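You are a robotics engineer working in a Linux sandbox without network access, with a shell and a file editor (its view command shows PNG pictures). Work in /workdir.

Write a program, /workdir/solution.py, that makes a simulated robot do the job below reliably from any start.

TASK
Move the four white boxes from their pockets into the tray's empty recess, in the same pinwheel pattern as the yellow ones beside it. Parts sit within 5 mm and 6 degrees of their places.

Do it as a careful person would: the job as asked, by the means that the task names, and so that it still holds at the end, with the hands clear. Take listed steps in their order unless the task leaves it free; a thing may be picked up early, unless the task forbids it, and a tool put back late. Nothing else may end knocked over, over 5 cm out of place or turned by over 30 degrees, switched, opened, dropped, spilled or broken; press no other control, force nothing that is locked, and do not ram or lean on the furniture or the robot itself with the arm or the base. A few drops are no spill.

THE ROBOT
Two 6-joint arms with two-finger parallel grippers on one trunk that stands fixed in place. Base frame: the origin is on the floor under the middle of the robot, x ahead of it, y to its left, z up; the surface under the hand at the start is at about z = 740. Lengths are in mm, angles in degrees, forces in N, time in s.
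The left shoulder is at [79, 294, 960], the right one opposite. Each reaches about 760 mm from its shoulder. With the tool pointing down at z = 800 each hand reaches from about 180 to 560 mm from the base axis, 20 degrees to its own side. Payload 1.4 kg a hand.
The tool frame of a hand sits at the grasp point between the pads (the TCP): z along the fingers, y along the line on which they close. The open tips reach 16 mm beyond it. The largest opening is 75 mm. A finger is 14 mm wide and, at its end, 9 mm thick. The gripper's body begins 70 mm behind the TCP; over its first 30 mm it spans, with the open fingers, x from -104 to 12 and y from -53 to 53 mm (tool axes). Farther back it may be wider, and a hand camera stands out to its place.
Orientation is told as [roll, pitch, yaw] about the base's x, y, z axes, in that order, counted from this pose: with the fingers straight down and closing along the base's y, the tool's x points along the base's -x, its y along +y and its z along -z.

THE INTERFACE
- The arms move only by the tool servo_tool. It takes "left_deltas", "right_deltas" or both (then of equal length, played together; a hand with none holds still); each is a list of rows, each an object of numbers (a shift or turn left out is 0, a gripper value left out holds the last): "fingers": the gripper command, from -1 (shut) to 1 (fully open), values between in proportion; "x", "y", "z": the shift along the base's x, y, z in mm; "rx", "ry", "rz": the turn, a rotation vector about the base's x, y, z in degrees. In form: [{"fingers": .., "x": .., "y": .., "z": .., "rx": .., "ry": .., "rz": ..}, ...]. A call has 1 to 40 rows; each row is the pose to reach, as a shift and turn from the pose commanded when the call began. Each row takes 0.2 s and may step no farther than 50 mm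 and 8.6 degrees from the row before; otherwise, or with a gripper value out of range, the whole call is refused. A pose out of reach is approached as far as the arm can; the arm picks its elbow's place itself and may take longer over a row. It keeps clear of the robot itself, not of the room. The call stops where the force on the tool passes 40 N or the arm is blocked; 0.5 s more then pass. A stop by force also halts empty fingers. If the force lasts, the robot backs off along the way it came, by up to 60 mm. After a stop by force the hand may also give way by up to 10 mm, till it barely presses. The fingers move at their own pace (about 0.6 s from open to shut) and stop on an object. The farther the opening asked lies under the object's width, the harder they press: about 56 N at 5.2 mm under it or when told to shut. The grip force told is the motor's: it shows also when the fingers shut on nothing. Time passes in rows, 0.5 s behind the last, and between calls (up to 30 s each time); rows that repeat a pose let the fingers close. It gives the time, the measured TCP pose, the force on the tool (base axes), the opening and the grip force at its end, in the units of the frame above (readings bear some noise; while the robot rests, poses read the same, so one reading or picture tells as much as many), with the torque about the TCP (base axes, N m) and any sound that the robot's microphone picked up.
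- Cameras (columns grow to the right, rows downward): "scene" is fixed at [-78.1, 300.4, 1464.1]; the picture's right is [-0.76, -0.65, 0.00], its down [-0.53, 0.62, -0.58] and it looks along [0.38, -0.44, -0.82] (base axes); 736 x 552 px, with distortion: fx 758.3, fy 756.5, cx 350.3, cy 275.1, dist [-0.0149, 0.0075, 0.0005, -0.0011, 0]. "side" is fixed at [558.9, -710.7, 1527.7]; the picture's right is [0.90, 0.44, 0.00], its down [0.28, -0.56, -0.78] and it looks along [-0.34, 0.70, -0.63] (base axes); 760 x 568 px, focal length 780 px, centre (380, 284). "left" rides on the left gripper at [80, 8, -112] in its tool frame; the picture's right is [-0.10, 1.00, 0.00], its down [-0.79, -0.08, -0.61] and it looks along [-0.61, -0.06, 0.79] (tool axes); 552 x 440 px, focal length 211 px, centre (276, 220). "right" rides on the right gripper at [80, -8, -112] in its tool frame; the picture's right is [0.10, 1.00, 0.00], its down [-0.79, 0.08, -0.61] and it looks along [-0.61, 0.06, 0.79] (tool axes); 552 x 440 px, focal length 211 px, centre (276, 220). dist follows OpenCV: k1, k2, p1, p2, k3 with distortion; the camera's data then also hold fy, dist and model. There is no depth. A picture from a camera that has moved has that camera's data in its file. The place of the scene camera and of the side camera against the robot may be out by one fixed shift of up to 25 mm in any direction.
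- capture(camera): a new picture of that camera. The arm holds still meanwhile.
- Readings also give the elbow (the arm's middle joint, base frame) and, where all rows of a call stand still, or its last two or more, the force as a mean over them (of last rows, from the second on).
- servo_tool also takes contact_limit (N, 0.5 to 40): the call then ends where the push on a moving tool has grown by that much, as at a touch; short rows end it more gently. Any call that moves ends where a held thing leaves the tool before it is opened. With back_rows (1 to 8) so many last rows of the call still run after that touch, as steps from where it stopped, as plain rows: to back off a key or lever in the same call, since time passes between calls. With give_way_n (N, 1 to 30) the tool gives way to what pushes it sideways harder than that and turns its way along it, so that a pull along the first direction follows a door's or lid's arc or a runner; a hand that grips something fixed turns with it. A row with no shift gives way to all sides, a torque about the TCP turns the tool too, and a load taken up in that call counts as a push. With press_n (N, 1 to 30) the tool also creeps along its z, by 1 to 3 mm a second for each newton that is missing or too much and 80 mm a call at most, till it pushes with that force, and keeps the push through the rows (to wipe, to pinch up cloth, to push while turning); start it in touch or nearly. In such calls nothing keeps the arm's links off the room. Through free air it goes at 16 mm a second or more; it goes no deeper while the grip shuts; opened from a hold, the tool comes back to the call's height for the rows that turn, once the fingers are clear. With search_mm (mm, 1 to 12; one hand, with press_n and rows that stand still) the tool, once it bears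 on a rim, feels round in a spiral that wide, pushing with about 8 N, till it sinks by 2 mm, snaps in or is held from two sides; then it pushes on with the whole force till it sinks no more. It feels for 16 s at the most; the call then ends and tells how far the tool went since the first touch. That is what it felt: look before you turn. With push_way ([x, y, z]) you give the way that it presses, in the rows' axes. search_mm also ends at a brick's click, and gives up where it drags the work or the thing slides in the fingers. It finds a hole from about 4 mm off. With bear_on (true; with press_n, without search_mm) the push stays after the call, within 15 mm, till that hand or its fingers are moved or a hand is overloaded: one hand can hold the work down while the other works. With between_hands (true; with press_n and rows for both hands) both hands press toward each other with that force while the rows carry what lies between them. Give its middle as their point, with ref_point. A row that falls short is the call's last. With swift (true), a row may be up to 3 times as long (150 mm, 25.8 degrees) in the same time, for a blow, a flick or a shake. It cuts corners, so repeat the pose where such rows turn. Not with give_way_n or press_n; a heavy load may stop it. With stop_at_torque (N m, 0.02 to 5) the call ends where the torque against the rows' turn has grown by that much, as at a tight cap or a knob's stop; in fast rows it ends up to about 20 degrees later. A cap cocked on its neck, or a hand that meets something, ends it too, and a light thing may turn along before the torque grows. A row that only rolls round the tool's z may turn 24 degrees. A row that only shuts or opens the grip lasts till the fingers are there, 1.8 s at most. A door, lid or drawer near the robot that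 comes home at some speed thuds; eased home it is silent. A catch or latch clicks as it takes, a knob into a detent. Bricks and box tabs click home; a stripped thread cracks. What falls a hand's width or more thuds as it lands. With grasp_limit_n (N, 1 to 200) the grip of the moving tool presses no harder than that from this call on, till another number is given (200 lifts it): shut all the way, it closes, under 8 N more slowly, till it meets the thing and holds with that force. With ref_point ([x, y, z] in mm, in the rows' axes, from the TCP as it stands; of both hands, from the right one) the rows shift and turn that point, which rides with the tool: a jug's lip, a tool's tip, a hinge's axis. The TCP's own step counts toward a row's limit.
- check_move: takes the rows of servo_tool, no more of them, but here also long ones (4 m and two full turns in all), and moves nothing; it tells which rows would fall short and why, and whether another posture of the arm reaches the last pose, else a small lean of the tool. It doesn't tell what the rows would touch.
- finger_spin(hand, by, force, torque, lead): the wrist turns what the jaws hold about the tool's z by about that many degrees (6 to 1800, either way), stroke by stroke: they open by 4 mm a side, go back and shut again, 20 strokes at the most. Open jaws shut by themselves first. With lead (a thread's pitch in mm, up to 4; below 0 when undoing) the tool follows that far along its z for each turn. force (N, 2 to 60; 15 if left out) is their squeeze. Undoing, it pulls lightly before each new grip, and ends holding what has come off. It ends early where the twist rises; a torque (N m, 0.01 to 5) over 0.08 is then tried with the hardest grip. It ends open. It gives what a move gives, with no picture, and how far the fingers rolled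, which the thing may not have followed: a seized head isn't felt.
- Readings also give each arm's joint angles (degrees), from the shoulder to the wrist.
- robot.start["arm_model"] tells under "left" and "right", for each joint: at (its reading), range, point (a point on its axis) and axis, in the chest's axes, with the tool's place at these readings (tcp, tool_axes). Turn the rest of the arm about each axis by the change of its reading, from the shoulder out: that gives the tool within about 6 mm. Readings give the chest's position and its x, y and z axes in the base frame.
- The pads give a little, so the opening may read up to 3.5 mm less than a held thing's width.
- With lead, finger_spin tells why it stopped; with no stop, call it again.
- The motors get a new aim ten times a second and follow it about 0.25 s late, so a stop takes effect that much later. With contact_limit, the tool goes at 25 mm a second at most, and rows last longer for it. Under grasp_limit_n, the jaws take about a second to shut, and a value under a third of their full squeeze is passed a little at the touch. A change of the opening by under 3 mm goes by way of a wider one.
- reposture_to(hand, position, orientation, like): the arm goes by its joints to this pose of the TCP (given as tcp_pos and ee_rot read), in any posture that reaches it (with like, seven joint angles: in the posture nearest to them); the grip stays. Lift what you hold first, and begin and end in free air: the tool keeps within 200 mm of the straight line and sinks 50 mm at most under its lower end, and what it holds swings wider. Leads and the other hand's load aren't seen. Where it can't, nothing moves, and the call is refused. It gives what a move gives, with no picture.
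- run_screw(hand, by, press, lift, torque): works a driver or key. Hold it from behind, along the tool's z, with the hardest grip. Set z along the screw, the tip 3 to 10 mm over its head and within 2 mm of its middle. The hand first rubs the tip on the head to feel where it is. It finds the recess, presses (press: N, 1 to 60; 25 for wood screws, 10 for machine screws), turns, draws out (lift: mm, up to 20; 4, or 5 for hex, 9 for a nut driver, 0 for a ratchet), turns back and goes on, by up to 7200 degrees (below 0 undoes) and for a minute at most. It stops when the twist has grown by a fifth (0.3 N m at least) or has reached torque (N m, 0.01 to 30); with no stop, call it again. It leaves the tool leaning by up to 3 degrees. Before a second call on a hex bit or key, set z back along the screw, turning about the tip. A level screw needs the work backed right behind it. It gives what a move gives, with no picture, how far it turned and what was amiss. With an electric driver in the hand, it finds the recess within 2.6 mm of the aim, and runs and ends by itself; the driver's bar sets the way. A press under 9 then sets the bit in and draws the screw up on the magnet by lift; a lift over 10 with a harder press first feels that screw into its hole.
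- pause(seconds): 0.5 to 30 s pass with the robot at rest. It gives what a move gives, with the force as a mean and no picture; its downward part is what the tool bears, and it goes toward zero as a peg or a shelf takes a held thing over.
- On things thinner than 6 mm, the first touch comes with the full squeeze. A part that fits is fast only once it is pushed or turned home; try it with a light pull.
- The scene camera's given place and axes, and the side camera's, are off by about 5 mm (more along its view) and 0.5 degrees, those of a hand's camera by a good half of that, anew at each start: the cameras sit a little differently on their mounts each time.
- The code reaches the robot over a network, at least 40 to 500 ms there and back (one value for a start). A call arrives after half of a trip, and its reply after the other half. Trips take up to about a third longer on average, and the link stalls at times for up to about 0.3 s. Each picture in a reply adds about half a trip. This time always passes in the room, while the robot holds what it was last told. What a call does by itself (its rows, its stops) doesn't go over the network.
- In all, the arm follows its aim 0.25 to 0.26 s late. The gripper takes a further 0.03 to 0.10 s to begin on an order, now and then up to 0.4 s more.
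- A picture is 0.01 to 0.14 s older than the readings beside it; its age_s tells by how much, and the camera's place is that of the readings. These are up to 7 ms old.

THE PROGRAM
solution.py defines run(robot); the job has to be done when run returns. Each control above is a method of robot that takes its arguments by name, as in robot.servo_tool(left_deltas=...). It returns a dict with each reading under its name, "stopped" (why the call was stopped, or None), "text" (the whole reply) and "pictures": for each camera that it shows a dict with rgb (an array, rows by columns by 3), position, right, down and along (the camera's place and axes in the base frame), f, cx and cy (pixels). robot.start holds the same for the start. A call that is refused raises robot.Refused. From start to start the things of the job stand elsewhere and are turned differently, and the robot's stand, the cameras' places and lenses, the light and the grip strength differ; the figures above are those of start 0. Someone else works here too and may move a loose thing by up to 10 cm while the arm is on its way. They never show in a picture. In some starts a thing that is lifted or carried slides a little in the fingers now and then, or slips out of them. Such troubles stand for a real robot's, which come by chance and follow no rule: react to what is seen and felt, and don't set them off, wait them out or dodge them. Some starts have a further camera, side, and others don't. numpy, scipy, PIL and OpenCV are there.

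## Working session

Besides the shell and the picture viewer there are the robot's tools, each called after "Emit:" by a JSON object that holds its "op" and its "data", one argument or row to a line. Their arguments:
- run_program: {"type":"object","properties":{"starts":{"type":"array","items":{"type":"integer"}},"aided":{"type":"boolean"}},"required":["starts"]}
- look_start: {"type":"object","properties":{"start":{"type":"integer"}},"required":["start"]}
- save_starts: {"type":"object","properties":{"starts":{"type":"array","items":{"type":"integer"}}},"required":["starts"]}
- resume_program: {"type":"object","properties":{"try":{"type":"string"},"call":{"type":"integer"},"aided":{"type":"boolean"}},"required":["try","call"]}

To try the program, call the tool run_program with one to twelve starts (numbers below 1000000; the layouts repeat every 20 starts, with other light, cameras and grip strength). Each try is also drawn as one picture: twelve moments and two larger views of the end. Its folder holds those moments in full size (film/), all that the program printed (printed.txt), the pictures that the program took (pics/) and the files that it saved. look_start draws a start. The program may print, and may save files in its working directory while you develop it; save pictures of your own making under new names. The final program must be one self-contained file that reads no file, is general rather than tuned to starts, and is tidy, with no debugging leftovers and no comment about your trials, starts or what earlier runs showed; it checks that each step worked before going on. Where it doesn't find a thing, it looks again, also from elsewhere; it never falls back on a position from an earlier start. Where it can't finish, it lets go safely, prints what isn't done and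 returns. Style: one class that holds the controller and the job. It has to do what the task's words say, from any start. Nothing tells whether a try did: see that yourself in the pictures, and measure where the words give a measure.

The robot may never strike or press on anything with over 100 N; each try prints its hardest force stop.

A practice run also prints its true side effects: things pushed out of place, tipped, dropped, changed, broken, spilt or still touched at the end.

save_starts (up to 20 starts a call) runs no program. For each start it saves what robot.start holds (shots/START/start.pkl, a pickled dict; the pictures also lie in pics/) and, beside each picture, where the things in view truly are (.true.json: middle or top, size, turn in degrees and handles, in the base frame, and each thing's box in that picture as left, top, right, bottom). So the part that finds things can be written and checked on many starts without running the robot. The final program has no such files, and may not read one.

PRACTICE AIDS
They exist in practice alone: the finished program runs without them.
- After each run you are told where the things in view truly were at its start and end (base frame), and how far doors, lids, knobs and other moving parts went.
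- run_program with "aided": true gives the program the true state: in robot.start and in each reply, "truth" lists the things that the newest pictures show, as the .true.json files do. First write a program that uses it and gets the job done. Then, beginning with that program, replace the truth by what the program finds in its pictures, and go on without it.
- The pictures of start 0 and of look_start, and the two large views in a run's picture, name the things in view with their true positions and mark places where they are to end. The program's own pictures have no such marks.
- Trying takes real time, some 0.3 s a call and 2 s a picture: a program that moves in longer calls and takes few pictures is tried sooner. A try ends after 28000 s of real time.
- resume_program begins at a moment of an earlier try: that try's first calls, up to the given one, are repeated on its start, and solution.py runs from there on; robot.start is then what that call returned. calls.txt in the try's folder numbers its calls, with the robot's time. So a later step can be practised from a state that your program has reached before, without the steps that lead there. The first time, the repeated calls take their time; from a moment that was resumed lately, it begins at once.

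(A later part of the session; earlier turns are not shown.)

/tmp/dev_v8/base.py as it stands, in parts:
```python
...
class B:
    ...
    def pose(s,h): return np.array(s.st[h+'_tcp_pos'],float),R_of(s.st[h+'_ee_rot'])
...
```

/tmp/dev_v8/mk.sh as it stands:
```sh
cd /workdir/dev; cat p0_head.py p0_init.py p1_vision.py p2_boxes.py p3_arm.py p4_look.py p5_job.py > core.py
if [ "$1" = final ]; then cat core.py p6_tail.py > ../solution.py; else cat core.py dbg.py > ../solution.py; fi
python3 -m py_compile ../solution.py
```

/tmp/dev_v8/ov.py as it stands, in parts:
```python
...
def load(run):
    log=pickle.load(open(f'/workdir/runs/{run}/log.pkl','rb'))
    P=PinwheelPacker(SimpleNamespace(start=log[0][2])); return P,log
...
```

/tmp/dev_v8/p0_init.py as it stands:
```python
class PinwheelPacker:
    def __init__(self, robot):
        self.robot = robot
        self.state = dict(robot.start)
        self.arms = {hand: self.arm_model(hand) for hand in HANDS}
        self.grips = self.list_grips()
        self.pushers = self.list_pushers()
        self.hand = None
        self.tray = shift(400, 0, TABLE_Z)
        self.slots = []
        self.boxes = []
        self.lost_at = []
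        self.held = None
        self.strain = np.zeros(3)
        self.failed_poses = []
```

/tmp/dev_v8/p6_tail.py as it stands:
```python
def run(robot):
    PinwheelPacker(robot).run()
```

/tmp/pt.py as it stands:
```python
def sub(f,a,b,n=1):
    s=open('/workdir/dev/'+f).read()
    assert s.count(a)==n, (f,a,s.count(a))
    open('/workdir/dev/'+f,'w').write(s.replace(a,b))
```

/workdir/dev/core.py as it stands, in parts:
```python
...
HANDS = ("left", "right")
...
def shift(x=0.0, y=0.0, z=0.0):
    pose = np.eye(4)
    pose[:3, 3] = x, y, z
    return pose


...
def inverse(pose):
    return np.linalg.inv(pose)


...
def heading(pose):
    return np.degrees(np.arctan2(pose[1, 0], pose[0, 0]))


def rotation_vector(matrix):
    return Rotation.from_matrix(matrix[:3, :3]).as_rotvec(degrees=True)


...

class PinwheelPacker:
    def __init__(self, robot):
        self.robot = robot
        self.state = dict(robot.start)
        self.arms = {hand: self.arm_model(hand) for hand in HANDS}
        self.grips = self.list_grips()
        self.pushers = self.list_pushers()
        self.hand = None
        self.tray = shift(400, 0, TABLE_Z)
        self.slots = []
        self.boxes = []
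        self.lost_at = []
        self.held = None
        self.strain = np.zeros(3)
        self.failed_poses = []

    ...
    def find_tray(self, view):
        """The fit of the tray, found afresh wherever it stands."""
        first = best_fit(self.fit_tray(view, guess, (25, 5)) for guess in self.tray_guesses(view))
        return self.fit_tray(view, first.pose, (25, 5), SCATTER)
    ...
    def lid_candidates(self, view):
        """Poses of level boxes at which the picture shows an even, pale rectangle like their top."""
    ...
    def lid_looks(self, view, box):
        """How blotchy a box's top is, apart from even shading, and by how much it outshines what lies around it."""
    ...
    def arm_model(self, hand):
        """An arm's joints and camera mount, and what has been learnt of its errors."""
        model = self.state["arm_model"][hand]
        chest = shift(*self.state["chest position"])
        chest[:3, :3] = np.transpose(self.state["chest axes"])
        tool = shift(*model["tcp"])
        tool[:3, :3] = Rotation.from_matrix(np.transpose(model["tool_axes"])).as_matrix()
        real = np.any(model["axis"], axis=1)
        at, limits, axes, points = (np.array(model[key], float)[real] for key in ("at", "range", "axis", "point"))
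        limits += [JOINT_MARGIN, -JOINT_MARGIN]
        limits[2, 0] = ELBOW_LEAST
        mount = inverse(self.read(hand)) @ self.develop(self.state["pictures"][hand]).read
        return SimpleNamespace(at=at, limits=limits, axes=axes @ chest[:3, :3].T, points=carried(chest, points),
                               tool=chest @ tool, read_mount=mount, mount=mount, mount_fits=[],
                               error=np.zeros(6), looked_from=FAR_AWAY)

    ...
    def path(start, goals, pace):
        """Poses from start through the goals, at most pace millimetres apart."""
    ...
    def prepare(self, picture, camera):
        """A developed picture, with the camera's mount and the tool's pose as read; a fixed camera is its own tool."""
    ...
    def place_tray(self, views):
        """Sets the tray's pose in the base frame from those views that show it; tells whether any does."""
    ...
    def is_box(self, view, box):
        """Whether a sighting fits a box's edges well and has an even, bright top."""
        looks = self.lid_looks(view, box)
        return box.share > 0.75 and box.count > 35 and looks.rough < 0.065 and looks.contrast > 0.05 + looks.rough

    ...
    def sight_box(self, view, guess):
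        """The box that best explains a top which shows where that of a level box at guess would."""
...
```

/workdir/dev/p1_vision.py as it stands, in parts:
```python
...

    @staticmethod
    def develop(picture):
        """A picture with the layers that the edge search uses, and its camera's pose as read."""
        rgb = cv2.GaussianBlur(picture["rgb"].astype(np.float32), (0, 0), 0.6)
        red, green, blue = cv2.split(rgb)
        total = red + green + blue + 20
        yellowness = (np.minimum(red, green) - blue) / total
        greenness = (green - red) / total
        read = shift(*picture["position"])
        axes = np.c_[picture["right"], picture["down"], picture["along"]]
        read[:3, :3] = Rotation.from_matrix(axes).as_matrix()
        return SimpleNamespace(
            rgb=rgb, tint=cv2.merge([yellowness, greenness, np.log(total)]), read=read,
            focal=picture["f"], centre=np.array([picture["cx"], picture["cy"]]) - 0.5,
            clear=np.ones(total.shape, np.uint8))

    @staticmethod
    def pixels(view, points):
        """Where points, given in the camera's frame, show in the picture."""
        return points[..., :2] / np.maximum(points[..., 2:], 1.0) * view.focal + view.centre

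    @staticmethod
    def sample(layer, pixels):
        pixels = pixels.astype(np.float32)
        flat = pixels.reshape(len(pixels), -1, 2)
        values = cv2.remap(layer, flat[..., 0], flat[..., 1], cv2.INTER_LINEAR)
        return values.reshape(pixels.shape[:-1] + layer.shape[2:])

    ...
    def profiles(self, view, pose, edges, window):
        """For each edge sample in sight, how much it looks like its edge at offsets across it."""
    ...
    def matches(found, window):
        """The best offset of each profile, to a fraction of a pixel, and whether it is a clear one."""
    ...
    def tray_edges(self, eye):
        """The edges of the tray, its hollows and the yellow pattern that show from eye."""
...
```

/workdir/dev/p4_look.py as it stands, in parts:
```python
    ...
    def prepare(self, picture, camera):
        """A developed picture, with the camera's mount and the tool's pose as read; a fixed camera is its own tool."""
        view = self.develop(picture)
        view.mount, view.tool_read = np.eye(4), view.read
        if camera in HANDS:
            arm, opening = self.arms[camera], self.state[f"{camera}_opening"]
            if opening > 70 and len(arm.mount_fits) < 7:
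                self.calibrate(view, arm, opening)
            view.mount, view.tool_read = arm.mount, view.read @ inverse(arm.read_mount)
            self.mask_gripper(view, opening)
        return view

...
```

```bash
cd /workdir/dev; export OMP_NUM_THREADS=1 OPENBLAS_NUM_THREADS=1
cat > t40.py <<'E'
"""replay spot_boxes on saved pictures of an unaided run"""
import sys,json,pickle,glob
sys.path.insert(0,'.')
from core import *
def pic(f):
    d=json.load(open(f+'.json')); d['rgb']=cv2.imread(f+'.png')[...,::-1].copy(); return d
def make(start):
    st=pickle.load(open(f'/workdir/shots/{start}/start.pkl','rb'))
    P=PinwheelPacker(SimpleNamespace(start=st))
    P.place_tray({c:P.prepare(p,c) for c,p in st['pictures'].items()})
    return P
if __name__=='__main__':
    np.set_printoptions(precision=2,suppress=True,linewidth=200)
    P=make(1008); print(P.tray[:3,3],heading(P.tray))
    for t in json.load(open('/workdir/shots/1008/pics/000_scene.true.json')):
        if 'pallet' in t['name']: print(t)
    P.hand='right'
    for n in sys.argv[1:]:
        v=P.prepare(pic(f'/workdir/runs/025_start1008/pics/{n}_right'),'right')
        f=P.find_tray(v); v.tray=f.pose; print(n,'tray',f.share,f.count, 'eye',inverse(v.tray)[:3,3])
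        P.boxes=[]
        for g in P.lid_candidates(v):
            b=P.sight_box(v,g); L=P.lid_looks(v,b)
            print('  ',g[:3,3],round(heading(g)),'->',b.pose[:3,3],round(heading(b.pose)),b.half,f'{b.share:.2f} {b.count} rough {L.rough:.3f} con {L.contrast:.3f}',P.is_box(v,b))
E
python3 t40.py 004 007 022
```

```text
[387.23 -41.26 740.  ] 0.22962384548685122Traceback (most recent call last):
  File "/workdir/dev/t40.py", line 16, in <module>
    if 'pallet' in t['name']: print(t)
                   ~^^^^^^^^
TypeError: string indices must be integers, not 'str'
```

```bash
cd /workdir/dev; export OMP_NUM_THREADS=1 OPENBLAS_NUM_THREADS=1
sed -i "s/for t in json.load(open('\/workdir\/shots\/1008\/pics\/000_scene.true.json')):/for t in (lambda d:[x for v in d.values() if isinstance(v,list) for x in v if isinstance(x,dict)])(json.load(open('\/workdir\/shots\/1008\/pics\/000_scene.true.json'))):/" t40.py; python3 t40.py 004 007 022
```

```text
[387.23 -41.26 740.  ] 0.22962384548685122
{'name': 'pallet box', 'centre': [305.0, 12.0, 758.0], 'size': [28.0, 56.0, 22.0], 'yaw': -90.0, 'tilt': 0, 'foot_top_z': [747.0, 769.0], 'box': [423, 306, 484, 366]}
{'name': 'pallet box', 'centre': [230.0, -17.0, 751.0], 'size': [28.0, 56.0, 22.0], 'yaw': -12.0, 'tilt': 0, 'foot_top_z': [740.0, 762.0], 'box': [349, 290, 408, 342]}
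{'name': 'pallet box', 'centre': [305.0, -92.0, 758.0], 'size': [28.0, 56.0, 22.0], 'yaw': -90.0, 'tilt': 0, 'foot_top_z': [747.0, 769.0], 'box': [353, 371, 416, 435]}
{'name': 'pallet box', 'centre': [305.0, -144.0, 758.0], 'size': [28.0, 56.0, 22.0], 'yaw': -90.0, 'tilt': 0, 'foot_top_z': [747.0, 769.0], 'box': [314, 407, 377, 474]}
{'name': 'pallet box', 'centre': [418.0, 53.0, 758.0], 'size': [28.0, 56.0, 22.0], 'yaw': 90.0, 'tilt': 0, 'foot_top_z': [747.0, 769.0], 'box': [540, 346, 604, 408]}
{'name': 'pallet box', 'centre': [403.0, 10.0, 758.0], 'size': [28.0, 56.0, 22.0], 'yaw': 180.0, 'tilt': 0, 'foot_top_z': [747.0, 769.0], 'box': [501, 365, 562, 429]}
{'name': 'pallet box', 'centre': [461.0, 38.0, 758.0], 'size': [28.0, 56.0, 22.0], 'yaw': 0.0, 'tilt': 0, 'foot_top_z': [747.0, 769.0], 'box': [572, 382, 630, 448]}
{'name': 'pallet box', 'centre': [446.0, -5.0, 758.0], 'size': [28.0, 56.0, 22.0], 'yaw': -90.0, 'tilt': 0, 'foot_top_z': [747.0, 769.0], 'box': [526, 402, 597, 469]}
{'name': 'pallet tray', 'centre': [377.0, -40.0, 767.0], 'size': [320.0, 240.0, 54.0], 'yaw': -90.0, 'tilt': 0, 'foot_top_z': [740.0, 794.0], 'handles': [[377.0, 109.0, 788.0], [377.0, -189.0, 788.0]], 'box': [273, 260, 670, 567]}
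004 tray 0.10106382978723404 19 eye [-242.82  390.28  303.41]
007 tray 0.2864864864864865 53 eye [-117.94  307.93  277.16]
022 tray 0.46153846153846156 6 eye [344.22 390.29 280.98]
   [ 271.18 -388.55   11.  ] 84 -> [ 270.27 -389.01   11.02] 85 [28. 14. 11.] 0.07 6 rough 0.013 con 0.017 False
   [ 270.14 -398.49   11.  ] 84 -> [ 270.1  -397.87   10.98] 84 [28. 14. 11.] 0.08 7 rough 0.028 con 0.023 False
   [ 266.89 -410.22   11.  ] 84 -> [ 266.87 -410.47   11.01] 84 [28. 14. 11.] 0.06 5 rough 0.076 con 0.038 False
   [ 248. -366.   11.] 0 -> [ 245.98 -365.61   11.  ] -1 [28. 14. 11.] 0.26 22 rough 0.049 con 0.008 False
   [ 244.26 -356.45   11.  ] 78 -> [ 242.9  -356.85   11.02] 77 [28. 14. 11.] 0.12 9 rough 0.041 con 0.041 False
   [ 166. -368.   11.] 0 -> [ 166.03 -367.97   11.  ] 0 [28. 14. 11.] 0.24 18 rough 0.065 con 0.031 False
   [ 246.46 -336.47   11.  ] 78 -> [ 247.04 -336.54   11.  ] 78 [28. 14. 11.] 0.01 1 rough 0.013 con 0.007 False
   [ 234. -362.   11.] 90 -> [ 232.13 -361.08   10.98] 88 [28. 14. 11.] 0.39 36 rough 0.075 con 0.024 False
   [ 240.31 -299.84   11.  ] 102 -> [ 239.25 -299.29   10.99] 101 [28. 14. 11.] 0.19 18 rough 0.021 con 0.009 False
   [ 262. -368.   11.] 0 -> [ 260.14 -368.01   11.01] 0 [28. 14. 11.] 0.11 8 rough 0.017 con 0.026 False
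```

```bash
cd /workdir/dev; export OMP_NUM_THREADS=1 OPENBLAS_NUM_THREADS=1
cat > t41.py <<'E'
from t40 import *
np.set_printoptions(precision=3,suppress=True,linewidth=200)
v=PinwheelPacker.develop(pic('/workdir/runs/025_start1008/pics/004_right'))
for n,(x,y) in dict(loose=(340,84),box1=(224,152),box2=(266,155),tray=(290,200),tray2=(400,190),mat=(230,75),mat2=(140,150),yellow=(322,222),finger=(200,260),wall=(80,400)).items():
    print(n,v.rgb[y-2:y+3,x-2:x+3].mean((0,1)),v.tint[y-2:y+3,x-2:x+3].mean((0,1)))
E
python3 t41.py
```

```text
loose [137.219 158.667 158.491] [-0.045  0.045  6.162]
box1 [181.54  209.065 210.392] [-0.046  0.044  6.431]
box2 [164.456 189.329 190.297] [-0.046  0.044  6.335]
tray [ 88.833 102.653 102.265] [-0.043  0.044  5.749]
tray2 [55.861 64.763 64.276] [-0.041  0.043  5.323]
mat [ 87.855 124.802 119.454] [-0.09   0.105  5.864]
mat2 [ 81.705 123.593 114.466] [-0.096  0.123  5.828]
yellow [132.361 118.47   11.081] [ 0.381 -0.049  5.642]
finger [22.967 28.489 27.902] [-0.05   0.056  4.599]
wall [129.601 149.214 149.371] [-0.044  0.044  6.105]
```

```bash
cd /workdir/dev; export OMP_NUM_THREADS=1 OPENBLAS_NUM_THREADS=1; ls /workdir/shots | tr '\n' ' '; nproc; free -g | head -2; df -h /workdir | tail -1; python3 - <<'E'
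import json
d=json.load(open('/workdir/shots/1008/pics/000_right.true.json')); print(type(d), {k:(v if not isinstance(v,list) else len(v)) for k,v in d.items()})
E
```

```text
0 1 10 1008 11 12 13 14 15 16 17 18 19 2 200 201 202 203 204 205 206 207 208 209 210 211 212 213 214 215 216 217 218 219 3 4 5 6 7 8 9 1
               total        used        free      shared  buff/cache   available
Mem:               3           0           3           0           0           3
/dev/vda        252G  3.3G   78G   4% /
<class 'dict'> {'time_s': 0.0, 'things': 16}
```

Emit:
{"op": "save_starts", "data": {
  "starts": [400,401,402,403,404,405,406,407,408,409,410,411,412,413,414,415,416,417,418,419]
}}

```text
shots/400: start.pkl, pics/000_scene.true.json, pics/000_right.true.json, pics/000_left.true.json, pics/000_side.true.json
shots/401: start.pkl, pics/000_scene.true.json, pics/000_right.true.json, pics/000_left.true.json, pics/000_side.true.json
shots/402: start.pkl, pics/000_scene.true.json, pics/000_right.true.json, pics/000_left.true.json, pics/000_side.true.json
shots/403: start.pkl, pics/000_scene.true.json, pics/000_right.true.json, pics/000_left.true.json, pics/000_side.true.json
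shots/404: start.pkl, pics/000_scene.true.json, pics/000_right.true.json, pics/000_left.true.json, pics/000_side.true.json
shots/405: start.pkl, pics/000_scene.true.json, pics/000_right.true.json, pics/000_left.true.json, pics/000_side.true.json
shots/406: start.pkl, pics/000_scene.true.json, pics/000_right.true.json, pics/000_left.true.json, pics/000_side.true.json
shots/407: start.pkl, pics/000_scene.true.json, pics/000_right.true.json, pics/000_left.true.json, pics/000_side.true.json
shots/408: start.pkl, pics/000_scene.true.json, pics/000_right.true.json, pics/000_left.true.json, pics/000_side.true.json
shots/409: start.pkl, pics/000_scene.true.json, pics/000_right.true.json, pics/000_left.true.json, pics/000_side.true.json
shots/410: start.pkl, pics/000_scene.true.json, pics/000_right.true.json, pics/000_left.true.json, pics/000_side.true.json
shots/411: start.pkl, pics/000_scene.true.json, pics/000_right.true.json, pics/000_left.true.json, pics/000_side.true.json
shots/412: start.pkl, pics/000_scene.true.json, pics/000_right.true.json, pics/000_left.true.json, pics/000_side.true.json
shots/413: start.pkl, pics/000_scene.true.json, pics/000_right.true.json, pics/000_left.true.json, pics/000_side.true.json
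shots/414: start.pkl, pics/000_scene.true.json, pics/000_right.true.json, pics/000_left.true.json, pics/000_side.true.json
shots/415: start.pkl, pics/000_scene.true.json, pics/000_right.true.json, pics/000_left.true.json, pics/000_side.true.json
shots/416: start.pkl, pics/000_scene.true.json, pics/000_right.true.json, pics/000_left.true.json, pics/000_side.true.json
shots/417: start.pkl, pics/000_scene.true.json, pics/000_right.true.json, pics/000_left.true.json, pics/000_side.true.json
shots/418: start.pkl, pics/000_scene.true.json, pics/000_right.true.json, pics/000_left.true.json, pics/000_side.true.json
shots/419: start.pkl, pics/000_scene.true.json, pics/000_right.true.json, pics/000_left.true.json, pics/000_side.true.json
```

Emit:
{"op": "save_starts", "data": {
  "starts": [420,421,422,423,424,425,426,427,428,429,430,431,432,433,434,435,436,437,438,439]
}}

```text
shots/420: start.pkl, pics/000_scene.true.json, pics/000_right.true.json, pics/000_left.true.json, pics/000_side.true.json
shots/421: start.pkl, pics/000_scene.true.json, pics/000_right.true.json, pics/000_left.true.json, pics/000_side.true.json
shots/422: start.pkl, pics/000_scene.true.json, pics/000_right.true.json, pics/000_left.true.json, pics/000_side.true.json
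shots/423: start.pkl, pics/000_scene.true.json, pics/000_right.true.json, pics/000_left.true.json, pics/000_side.true.json
shots/424: start.pkl, pics/000_scene.true.json, pics/000_right.true.json, pics/000_left.true.json, pics/000_side.true.json
shots/425: start.pkl, pics/000_scene.true.json, pics/000_right.true.json, pics/000_left.true.json, pics/000_side.true.json
shots/426: start.pkl, pics/000_scene.true.json, pics/000_right.true.json, pics/000_left.true.json, pics/000_side.true.json
shots/427: start.pkl, pics/000_scene.true.json, pics/000_right.true.json, pics/000_left.true.json, pics/000_side.true.json
shots/428: start.pkl, pics/000_scene.true.json, pics/000_right.true.json, pics/000_left.true.json, pics/000_side.true.json
shots/429: start.pkl, pics/000_scene.true.json, pics/000_right.true.json, pics/000_left.true.json, pics/000_side.true.json
shots/430: start.pkl, pics/000_scene.true.json, pics/000_right.true.json, pics/000_left.true.json, pics/000_side.true.json
shots/431: start.pkl, pics/000_scene.true.json, pics/000_right.true.json, pics/000_left.true.json, pics/000_side.true.json
shots/432: start.pkl, pics/000_scene.true.json, pics/000_right.true.json, pics/000_left.true.json, pics/000_side.true.json
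shots/433: start.pkl, pics/000_scene.true.json, pics/000_right.true.json, pics/000_left.true.json, pics/000_side.true.json
shots/434: start.pkl, pics/000_scene.true.json, pics/000_right.true.json, pics/000_left.true.json, pics/000_side.true.json
shots/435: start.pkl, pics/000_scene.true.json, pics/000_right.true.json, pics/000_left.true.json, pics/000_side.true.json
shots/436: start.pkl, pics/000_scene.true.json, pics/000_right.true.json, pics/000_left.true.json, pics/000_side.true.json
shots/437: start.pkl, pics/000_scene.true.json, pics/000_right.true.json, pics/000_left.true.json, pics/000_side.true.json
shots/438: start.pkl, pics/000_scene.true.json, pics/000_right.true.json, pics/000_left.true.json, pics/000_side.true.json
shots/439: start.pkl, pics/000_scene.true.json, pics/000_right.true.json, pics/000_left.true.json, pics/000_side.true.json
```

```bash
cd /workdir/dev; export OMP_NUM_THREADS=1 OPENBLAS_NUM_THREADS=1
cat > t42.py <<'E'
from t40 import *
import os
np.set_printoptions(precision=3,suppress=True,linewidth=200)
rows=[]
for s in sorted(map(int,os.listdir('/workdir/shots'))):
    st=pickle.load(open(f'/workdir/shots/{s}/start.pkl','rb'))
    for c,p in st['pictures'].items():
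        T=json.load(open(f'/workdir/shots/{s}/pics/000_{c}.true.json'))['things']
        rgb=cv2.GaussianBlur(p['rgb'].astype(np.float32),(0,0),1.0)
        cols=[]
        tray=[t for t in T if t['name']=='pallet tray']
        for t in T:
            if t['name']=='pallet box' and tray and t['centre'][0]<tray[0]['centre'][0]-30:
                l,tp,r,b=t['box']; cx,cy=(l+r)//2,(tp+b)//2; w=max(2,min(r-l,b-tp)//5)
                if not(w<cx<rgb.shape[1]-w and w<cy<rgb.shape[0]-w): continue
                patch=rgb[cy-w:cy+w+1,cx-w:cx+w+1].reshape(-1,3); k=patch.mean(1)>=np.percentile(patch.mean(1),60)
                cols.append(patch[k].mean(0))
        if cols:
            w=max(cols,key=lambda c:c.mean())
            if w.mean()>70: rows.append((s,c,w))
pickle.dump(rows,open('/tmp/whites.pkl','wb'))
for cams in (('left','right'),('scene','side')):
    W=np.array([w for s,c,w in rows if c in cams]); tot=W.sum(1)+20
    y=(np.minimum(W[:,0],W[:,1])-W[:,2])/tot; g=(W[:,1]-W[:,0])/tot
    print(cams,len(W)); q=[0,2,10,50,90,98,100]
    print(' yellow',np.percentile(y,q)); print(' green',np.percentile(g,q)); print(' level',np.percentile(W.mean(1),q))
    print(' log r/g',np.percentile(np.log(W[:,0]/W[:,1]),q)); print(' log b/g',np.percentile(np.log(W[:,2]/W[:,1]),q))
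    print(' share |g|>.035',np.mean(np.abs(g)>0.035))
E
python3 t42.py
```

```text
Traceback (most recent call last):
  File "/workdir/dev/t42.py", line 14, in <module>
    l,tp,r,b=t['box']; cx,cy=(l+r)//2,(tp+b)//2; w=max(2,min(r-l,b-tp)//5)
             ~^^^^^^^
KeyError: 'box'
```

```bash
cd /workdir/dev; export OMP_NUM_THREADS=1 OPENBLAS_NUM_THREADS=1
sed -i "s/if t\['name'\]=='pallet box' and tray and/if t['name']=='pallet box' and 'box' in t and tray and/" t42.py; python3 t42.py
```

```text
('left', 'right') 162
 yellow [-0.046 -0.024 -0.005  0.014  0.028  0.036  0.042]
 green [-0.031 -0.019 -0.011  0.001  0.013  0.028  0.044]
 level [117.092 146.771 163.404 201.101 239.139 254.664 254.856]
 log r/g [-0.14  -0.09  -0.04  -0.002  0.033  0.055  0.09 ]
 log b/g [-0.136 -0.115 -0.091 -0.055 -0.003  0.006  0.019]
 share |g|>.035 0.006172839506172839
('scene', 'side') 162
 yellow [-0.056 -0.023 -0.005  0.012  0.03   0.037  0.043]
 green [-0.054 -0.022 -0.011  0.     0.013  0.024  0.04 ]
 level [135.011 150.981 171.811 210.104 245.905 254.738 254.845]
 log r/g [-0.127 -0.075 -0.041 -0.     0.033  0.066  0.155]
 log b/g [-0.143 -0.118 -0.097 -0.05  -0.004  0.018  0.047]
 share |g|>.035 0.012345679012345678
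```

```bash
cd /workdir/dev; export OMP_NUM_THREADS=1 OPENBLAS_NUM_THREADS=1
cat > t43.py <<'E'
from t40 import *
np.set_printoptions(precision=3,suppress=True,linewidth=200)
rows=pickle.load(open('/tmp/whites.pkl','rb'))
def chroma(rgb): return np.log((rgb[...,[0,2]]+1)/(rgb[...,1:2]+1))
def mode(rgb,sig,power,lim=0.2,prior=None):
    rgb=cv2.resize(rgb,None,fx=.25,fy=.25,interpolation=cv2.INTER_AREA).reshape(-1,3)
    ok=rgb.max(1)<245; c=chroma(rgb)[ok]; w=rgb.mean(1)[ok]**power
    H,ex,ey=np.histogram2d(*c.T,bins=61,range=[[-.305,.305]]*2,weights=w)
    H=cv2.GaussianBlur(H,(0,0),sig); g=np.linspace(-.3,.3,61)
    H*=(np.abs(g)[:,None]<lim)&(np.abs(g)[None]<lim)
    if prior: H*=np.exp(-.5*(g[:,None]**2+(g[None]+.02)**2)/prior**2)
    i,j=np.unravel_index(H.argmax(),H.shape); return np.array([g[i],g[j]])
def med(rgb,power,lim=0.2):
    rgb=cv2.resize(rgb,None,fx=.25,fy=.25,interpolation=cv2.INTER_AREA).reshape(-1,3)
    c=chroma(rgb); ok=(rgb.max(1)<245)&(rgb.mean(1)>power)&(np.abs(c).max(1)<lim)
    return np.median(c[ok],0)
def finger(rgb): return chroma(np.median(rgb[345:400,215:335].reshape(-1,3),0))
est={'none':lambda r:np.zeros(2),'mode2,0':lambda r:mode(r,2,0),'mode2,1':lambda r:mode(r,2,1),'mode2,2':lambda r:mode(r,2,2),'mode2,1p':lambda r:mode(r,2,1,.25,.12),'med20':lambda r:med(r,20),'med60':lambda r:med(r,60),'med60.25':lambda r:med(r,60,.25),'med100':lambda r:med(r,100),'finger':finger}
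res={k:[] for k in est}; last=None
for s,c,w in rows:
    if s!=last: st=pickle.load(open(f'/workdir/shots/{s}/start.pkl','rb')); last=s
    rgb=st['pictures'][c]['rgb'].astype(np.float32)
    for k,f in est.items(): res[k].append(chroma(w)-f(rgb))
hand=np.array([c in HANDS for s,c,w in rows]); unsat=np.array([w.max()<248 for s,c,w in rows])
for m,n in ((hand,'hand'),(~hand,'fixed')):
  print(n)
  for k in est:
    r=np.array(res[k])[m&unsat]; print(f'{k:9s}','r/g',np.percentile(r[:,0],[0,2,50,98,100]),'b/g',np.percentile(r[:,1],[0,2,50,98,100]))
E
python3 t43.py
```

```text
hand
none      r/g [-0.139 -0.092 -0.006  0.057  0.09 ] b/g [-0.135 -0.114 -0.057  0.006  0.019]
mode2,0   r/g [-0.029 -0.013  0.001  0.015  0.018] b/g [-0.032 -0.02  -0.003  0.017  0.036]
mode2,1   r/g [-0.029 -0.013 -0.     0.013  0.018] b/g [-0.022 -0.017 -0.003  0.017  0.036]
mode2,2   r/g [-0.029 -0.016 -0.003  0.012  0.015] b/g [-0.021 -0.017 -0.003  0.016  0.036]
mode2,1p  r/g [-0.019 -0.013 -0.001  0.012  0.018] b/g [-0.021 -0.019 -0.004  0.017  0.036]
med20     r/g [-0.023 -0.007  0.001  0.012  0.013] b/g [-0.019 -0.015 -0.001  0.017  0.044]
med60     r/g [-0.021 -0.005  0.003  0.013  0.017] b/g [-0.016 -0.011  0.001  0.019  0.047]
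med60.25  r/g [-0.017 -0.003  0.004  0.015  0.018] b/g [-0.016 -0.01   0.002  0.022  0.052]
med100    r/g [-0.02  -0.009 -0.     0.011  0.014] b/g [-0.016 -0.014 -0.001  0.016  0.042]
finger    r/g [-0.057 -0.048 -0.011  0.025  0.043] b/g [-0.086 -0.075 -0.03   0.007  0.019]
fixed
none      r/g [-0.127 -0.074 -0.003  0.065  0.084] b/g [-0.139 -0.117 -0.056  0.014  0.047]
mode2,0   r/g [-0.02  -0.016 -0.001  0.017  0.037] b/g [-0.054 -0.043 -0.009  0.021  0.05 ]
mode2,1   r/g [-0.02  -0.015  0.     0.015  0.037] b/g [-0.047 -0.041 -0.009  0.021  0.05 ]
mode2,2   r/g [-0.02  -0.014 -0.001  0.013  0.037] b/g [-0.05  -0.043 -0.01   0.021  0.05 ]
mode2,1p  r/g [-0.02  -0.015 -0.     0.013  0.037] b/g [-0.05  -0.043 -0.011  0.019  0.05 ]
med20     r/g [-0.016 -0.014 -0.001  0.019  0.04 ] b/g [-0.048 -0.035 -0.008  0.017  0.052]
med60     r/g [-0.017 -0.012 -0.     0.016  0.039] b/g [-0.035 -0.027 -0.006  0.025  0.05 ]
med60.25  r/g [-0.016 -0.01   0.001  0.018  0.039] b/g [-0.035 -0.024 -0.003  0.028  0.05 ]
med100    r/g [-0.017 -0.009  0.     0.014  0.039] b/g [-0.043 -0.035 -0.005  0.025  0.053]
finger    r/g [-0.118 -0.027  0.003  0.239  0.249] b/g [-0.084 -0.061  0.002  0.126  0.863]
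```

```bash
cd /tmp; cat /tmp/pt.py; cat > /tmp/patch17.py <<'E'
from pt import sub
sub('p1_vision.py','''    @staticmethod
    def develop(picture):
        """A picture with the layers that the edge search uses, and its camera's pose as read."""
        rgb = cv2.GaussianBlur(picture["rgb"].astype(np.float32), (0, 0), 0.6)
        red, green, blue = cv2.split(rgb)
        total = red + green + blue + 20
        yellowness = (np.minimum(red, green) - blue) / total
        greenness = (green - red) / total
        read = shift(*picture["position"])
        axes = np.c_[picture["right"], picture["down"], picture["along"]]
        read[:3, :3] = Rotation.from_matrix(axes).as_matrix()
        return SimpleNamespace(
            rgb=rgb, tint=cv2.merge([yellowness, greenness, np.log(total)]), read=read,
''','''    @staticmethod
    def white_balance(picture):
        """Gains for red, green and blue that take out a camera's colour cast, judged by what is nearly grey."""
        rgb = cv2.blur(picture["rgb"].astype(np.float32), (4, 4))[::4, ::4].reshape(-1, 3) + 1
        hue = np.log(rgb / rgb[:, 1:2])
        grey = (np.abs(hue).max(1) < 0.25) & (rgb.min(1) > 50) & (rgb.max(1) < 245)
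        cast = np.median(hue[grey], axis=0) if grey.any() else np.zeros(3)
        return np.float32(np.exp(cast.mean() - cast))

    @staticmethod
    def camera_pose(picture):
        """The camera's pose in the base frame, as read."""
        pose = shift(*picture["position"])
        pose[:3, :3] = Rotation.from_matrix(np.c_[picture["right"], picture["down"], picture["along"]]).as_matrix()
        return pose

    def develop(self, picture, camera):
        """A picture, rid of its colour cast, with the layers that the edge search uses."""
        gains = self.gains[camera]
        rgb = cv2.GaussianBlur(np.minimum(picture["rgb"] * gains, 255 * gains.min()), (0, 0), 0.6)
        red, green, blue = cv2.split(rgb)
        total = red + green + blue + 20
        yellowness = (np.minimum(red, green) - blue) / total
        greenness = (green - red) / total
        return SimpleNamespace(
            rgb=rgb, tint=cv2.merge([yellowness, greenness, np.log(total)]), read=self.camera_pose(picture),
''')
sub('p3_arm.py','self.develop(self.state["pictures"][hand]).read','self.camera_pose(self.state["pictures"][hand])')
sub('p4_look.py','view = self.develop(picture)','view = self.develop(picture, camera)')
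sub('p0_init.py','''class PinwheelPacker:
    def __init__''','''class PinwheelPacker:
    """Sees the tray and the boxes, steers the arms and does the job."""

    def __init__''')
sub('p0_init.py','''        self.arms = {''','''        self.gains = {camera: self.white_balance(picture) for camera, picture in self.state["pictures"].items()}
        self.arms = {''')
E
python3 patch17.py; cd /workdir/dev; printf '\n\ndef run(robot):\n    PinwheelPacker(robot).run()\n' > p6_tail.py; cp core.py core_old.py; sh mk.sh final; export OMP_NUM_THREADS=1 OPENBLAS_NUM_THREADS=1; python3 t40.py 004 007 022 | grep -v "'name'"
```

```text
def sub(f,a,b,n=1):
    s=open('/workdir/dev/'+f).read()
    assert s.count(a)==n, (f,a,s.count(a))
    open('/workdir/dev/'+f,'w').write(s.replace(a,b))
[383.62 -41.88 740.  ] 0.2315036486148932
004 tray 0.7743589743589744 302 eye [-171.44  -43.53  281.29]
   [-145.39   22.85   11.  ] 78 -> [-146.45   24.01   10.99] 78 [28. 14. 11.] 0.95 80 rough 0.012 con 0.827 True
   [ -70. -104.   18.] 0 -> [ -70.99 -104.2    18.  ] 0 [28. 14. 11.] 0.93 81 rough 0.006 con 0.650 True
   [-70. -52.  18.] 0 -> [-71.14 -51.76  18.  ] 1 [28. 14. 11.] 0.95 76 rough 0.011 con 0.677 True
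   [-70.  52.  18.] 0 -> [-71.4   53.    18.02] 0 [28. 14. 11.] 0.95 83 rough 0.027 con 0.632 True
   [-186. -254.   11.] 90 -> [-186.09 -253.44   10.99] 90 [28. 14. 11.] 0.47 23 rough 0.029 con 0.027 False
   [-187.36 -235.78   11.  ] 84 -> [-187.54 -235.9    11.  ] 87 [28. 14. 11.] 0.35 21 rough 0.032 con 0.019 False
   [-29.33 323.51  11.  ] 72 -> [-27.61 324.16  11.02] 72 [28. 14. 11.] 0.42 28 rough 0.083 con 0.214 False
   [-187.89 -221.65   11.  ] 84 -> [-187.66 -222.4    11.  ] 86 [28. 14. 11.] 0.38 23 rough 0.031 con 0.026 False
   [-188.2  -205.52   11.  ] 84 -> [-187.73 -205.76   11.  ] 86 [28. 14. 11.] 0.32 21 rough 0.033 con 0.042 False
   [-33.35 311.12  11.  ] 84 -> [-34.12 311.33  11.  ] 85 [28. 14. 11.] 0.26 23 rough 0.103 con 0.158 False
007 tray 0.7806267806267806 274 eye [-182.38 -155.12  276.12]
   [-147.35   23.26   11.  ] 78 -> [-146.59   24.24   11.01] 78 [28. 14. 11.] 1.00 84 rough 0.009 con 0.776 True
   [-70.  52.  18.] 0 -> [-71.51  53.39  18.03] 0 [28. 14. 11.] 0.95 83 rough 0.011 con 0.634 True
   [ -72. -104.   18.] 0 -> [ -71.39 -103.76   18.02] 0 [28. 14. 11.] 0.93 81 rough 0.030 con 0.639 True
   [-72. -52.  18.] 0 -> [-71.57 -51.24  18.02] 0 [28. 14. 11.] 0.95 83 rough 0.027 con 0.600 True
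   [  46. -324.   11.] 0 -> [  44.94 -325.81   11.01] 0 [28. 14. 11.] 0.46 34 rough 0.068 con 0.336 False
   [-42.92 225.98  11.  ] 78 -> [-43.06 225.33  10.99] 79 [28. 14. 11.] 0.35 26 rough 0.097 con 0.237 False
   [-202. -234.   11.] 90 -> [-201.41 -233.99   11.  ] 92 [28. 14. 11.] 0.40 20 rough 0.028 con 0.084 False
   [-82.  78.  23.] 0 -> [-82.51  77.8   23.01] -2 [28. 14. 11.] 0.54 50 rough 0.070 con 0.000 False
   [-188.78 -368.55   11.  ] 102 -> [-189.35 -367.61   10.99] 103 [28. 14. 11.] 0.24 14 rough 0.154 con 0.012 False
   [-201.39 -216.2    11.  ] 84 -> [-200.61 -216.47   11.  ] 84 [28. 14. 11.] 0.28 20 rough 0.079 con 0.091 False
022 tray 0.6678082191780822 195 eye [-251.03  -61.5   277.58]
   [ -70. -104.   18.] 0 -> [ -70.35 -103.94   18.02] 0 [28. 14. 11.] 0.95 83 rough 0.006 con 0.713 True
   [-70. -50.  18.] 0 -> [-70.54 -51.12  18.01] 0 [28. 14. 11.] 0.94 75 rough 0.010 con 0.637 True
   [-146.93   25.22   11.  ] 78 -> [-146.38   25.01   11.  ] 77 [28. 14. 11.] 0.96 89 rough 0.045 con 0.713 True
   [ -16.63 -331.96   11.  ] 12 -> [ -16.34 -332.74   11.  ] 12 [28. 14. 11.] 0.41 38 rough 0.116 con 0.196 False
   [  -9.91 -387.54   11.  ] 24 -> [  -7.85 -387.77   11.02] 24 [28. 14. 11.] 0.47 44 rough 0.267 con 0.209 False
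   [-39.02 389.66  11.  ] 54 -> [-37.94 390.21  11.02] 58 [28. 14. 11.] 0.39 30 rough 0.068 con 0.142 False
   [-130.96 -342.13   11.  ] 78 -> [-130.9  -343.23   11.01] 78 [28. 14. 11.] 0.45 42 rough 0.191 con 0.133 False
   [-83.18 333.42  11.  ] 6 -> [-81.87 332.42  11.  ] 5 [28. 14. 11.] 0.30 26 rough 0.096 con 0.146 False
   [  47.35 -406.94   11.  ] 42 -> [  46.08 -407.46   10.99] 43 [28. 14. 11.] 0.32 27 rough 0.062 con 0.093 False
   [-35.29  17.28  23.  ] 18 -> [-35.7   19.36  23.  ] 17 [28. 14. 11.] 0.26 13 rough 0.072 con 0.200 False
```

```bash
cd /workdir/dev; export OMP_NUM_THREADS=1 OPENBLAS_NUM_THREADS=1
cat > t44.py <<'E'
import sys,os,pickle,json,time,numpy as np,cv2
from types import SimpleNamespace
import core,core_old
np.set_printoptions(precision=2,suppress=True,linewidth=200)
out=[]
for s in map(int,sys.argv[1:]):
    st=pickle.load(open(f'/workdir/shots/{s}/start.pkl','rb'))
    T=json.load(open(f'/workdir/shots/{s}/pics/000_scene.true.json'))['things']
    tray=[t for t in T if t['name']=='pallet tray'][0]['centre']
    line=f'{s:5d}'
    for M in (core_old,core):
        P=M.PinwheelPacker(SimpleNamespace(start=st)); line+=' |'
        for c in ('left','right','scene','side'):
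            if c not in st['pictures']: line+=' '*13; continue
            v=P.prepare(st['pictures'][c],c); f=P.find_tray(v)
            e=np.linalg.norm((v.tool_read@v.mount@f.pose)[:2,3]-tray[:2]); ok=f.share>(0.6 if c in M.HANDS else .45) and f.count>70
            line+=f' {f.share:.2f} {f.count:3d} '+(f'{e:3.0f}' if ok else '  -')
    print(line,flush=True)
E
time python3 t44.py $(seq 400 419) 1008
```

```text
  400 | 0.80 300   2 0.70 283  13 0.78 338  14 0.72 286  15 | 0.80 300   2 0.71 285  13 0.78 338  14 0.72 286  15
  401 | 0.83 315   5 0.82 351  19 0.83 394  13 0.52  32   - | 0.83 315   5 0.82 352  19 0.83 395  13 0.52  32   -
  402 | 0.79 313  10 0.88 383  10 0.84 401  13 0.84 234  11 | 0.78 308  10 0.88 383  10 0.84 399  13 0.84 234  11
  403 | 0.72 280   2 0.76 315  13 0.66 183   5 0.67 321   8 | 0.72 279   2 0.76 317  13 0.65 182   5 0.67 320   8
  404 | 0.75 196   8 0.75 247  10 0.78 312  21 0.70 272  11 | 0.75 195   8 0.75 247  10 0.78 312  21 0.70 271  11
  405 | 0.74 217  31 0.82 254  22 0.75 351  13 0.76 251  12 | 0.74 217  31 0.82 254  22 0.75 352  13 0.75 250  12
  406 | 0.81 211  10 0.82 296  22 0.70 202   9 0.86 398  10 | 0.81 211  10 0.82 296  22 0.70 202   9 0.86 398  10
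  407 | 0.78 298  24 0.80 363  19 0.77 365  14 0.86 265  14 | 0.78 296  24 0.80 362  19 0.77 367  14 0.86 265  14
  408 | 0.83 331   8 0.83 311  15 0.68  53   - 0.74 343  17 | 0.83 331   8 0.83 311  15 0.68  53   - 0.74 342  17
  409 | 0.73 288   3 0.77 335  15 0.76 359   4 0.82 202  10 | 0.73 287   3 0.77 335  15 0.76 359   4 0.82 202  10
  410 | 0.48 148   - 0.48 173   - 0.71 224  14 0.70 287  11 | 0.49 149   - 0.49 175   - 0.71 224  14 0.70 287  11
  411 | 0.75 277   3 0.77 283  36 0.83 348  23 0.82 357  13 | 0.75 277   3 0.77 283  36 0.83 348  23 0.82 357  13
  412 | 0.79 248  10 0.79 177   1 0.84 345  12 0.64 287  16 | 0.79 247   9 0.79 177   1 0.84 345  12 0.64 286  16
  413 | 0.82 297   3 0.81 308   6 0.84 384  14 0.78 243   7 | 0.82 297   3 0.81 308   6 0.84 383  14 0.78 243   7
  414 | 0.75 297   8 0.75 334  18 0.71 336  11 0.63 203   8 | 0.75 297   8 0.75 333  18 0.70 331  11 0.63 203   8
  415 | 0.70 293  14 0.76 268  15 0.66 274  12 0.68 320  15 | 0.70 293  14 0.76 268  15 0.66 275  12 0.68 320  15
  416 | 0.77 284   6 0.85 288  13 0.76 344  15 0.82 376  17 | 0.77 284   6 0.85 288  13 0.76 345  15 0.83 378  17
  417 | 0.64 251  28 0.66 269  11 0.68 280  14 0.70 220  11 | 0.64 250  28 0.66 269  11 0.68 280  14 0.70 220  11
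  418 | 0.75 196   6 0.84 321  22 0.83 263   9 0.74 345   7 | 0.75 196   6 0.84 321  22 0.83 263   9 0.74 342   7
Still running in the background as job /tmp/bash_jobs.1000/6354cca8e796 (pid 2872).
```

```bash
cd /workdir/dev; cat mont.py; python3 mont.py /workdir/shots/410/pics/000_left.png /workdir/shots/410/pics/000_right.png /workdir/shots/417/pics/000_left.png /workdir/shots/417/pics/000_right.png; cat /tmp/bash_jobs.1000/6354cca8e796/stdout | tail -2
```

```text
import sys,cv2,numpy as np
ims=[cv2.imread(f) for f in sys.argv[1:]]
for im,f in zip(ims,sys.argv[1:]): cv2.putText(im,f.split('/')[-1],(5,20),0,.7,(0,255,255),2)
if len(ims)%2: ims.append(ims[0]*0)
cv2.imwrite('/tmp/ov.png',np.vstack([np.hstack(ims[j:j+2]) for j in range(0,len(ims),2)]))
  418 | 0.75 196   6 0.84 321  22 0.83 263   9 0.74 345   7 | 0.75 196   6 0.84 321  22 0.83 263   9 0.74 342   7
  419 | 0.50 179   - 0.85 295  22 0.85 353  19 0.82 309  19 | 0.52 188   - 0.85 295  22 0.85 354  19 0.82 309  19
```

View /tmp/ov.png

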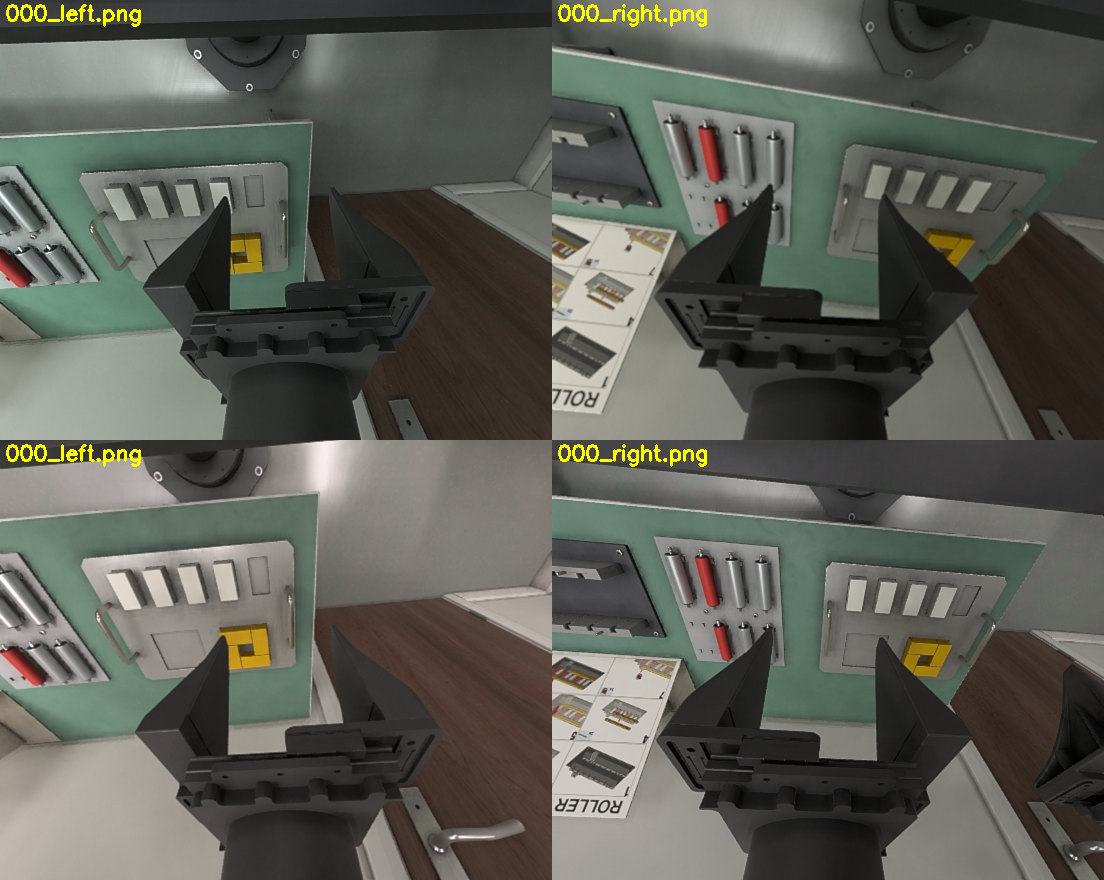

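```bash
cd /workdir/dev; export OMP_NUM_THREADS=1 OPENBLAS_NUM_THREADS=1
cat > t45.py <<'E'
from t40 import *
ims=[]
for a in sys.argv[1:]:
    s,c=a.split(':'); st=pickle.load(open(f'/workdir/shots/{s}/start.pkl','rb')); P=PinwheelPacker(SimpleNamespace(start=st))
    v=P.prepare(st['pictures'][c],c); f=P.find_tray(v); print(a,f.share,f.count,(v.tool_read@v.mount@f.pose)[:3,3],rotation_vector(v.tool_read@v.mount@f.pose))
    fd=P.profiles(v,f.pose,P.tray_edges(inverse(f.pose)[:3,3]),1.5); off,cl=P.matches(fd,1.5); ag=cl&(abs(off)<.8)
    for k in range(6):
        m=fd.edges[:,9]==k
        if m.any(): print('   kind',k,m.sum(),ag[m].mean().round(2),cl[m].mean().round(2))
    c0=fd.spot.mean(0).astype(int); Z=3; im=cv2.resize(v.rgb[...,::-1].clip(0,255).astype(np.uint8),None,fx=Z,fy=Z,interpolation=cv2.INTER_CUBIC)
    for p,g in zip(fd.spot,ag): cv2.circle(im,tuple(((p+.5)*Z).astype(int)),1,(0,255,0) if g else (0,0,255),-1)
    im=cv2.copyMakeBorder(im,500,500,500,500,0); x,y=c0*Z+500; ims.append(im[y-260:y+260,x-420:x+420])
cv2.imwrite('/tmp/ov.png',np.vstack(ims))
E
python3 t45.py 410:left 410:right 419:left
```

```text
410:left 0.4869281045751634 149 [ 437.0973159  -132.65426468  738.37755212] [ 3.39195142 -6.59120494 -2.36686003]
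   kind 0 8 1.0 1.0
   kind 1 101 0.57 0.73
   kind 2 110 0.24 0.32
   kind 3 88 0.78 0.98
410:right 0.4861111111111111 175 [443.3861717  -79.04090476 739.51509703] [ 4.19670559 -4.2109787  -2.7374082 ]
   kind 0 25 0.52 0.68
   kind 1 118 0.65 0.85
   kind 2 122 0.14 0.16
   kind 3 95 0.72 0.87
419:left 0.5236768802228412 188 [467.9582987  -16.70749799 728.93065602] [2.32262371 0.99926936 7.04970946]
   kind 0 41 0.32 0.32
   kind 1 106 0.51 0.69
   kind 2 136 0.57 0.58
   kind 3 82 0.56 0.7
```

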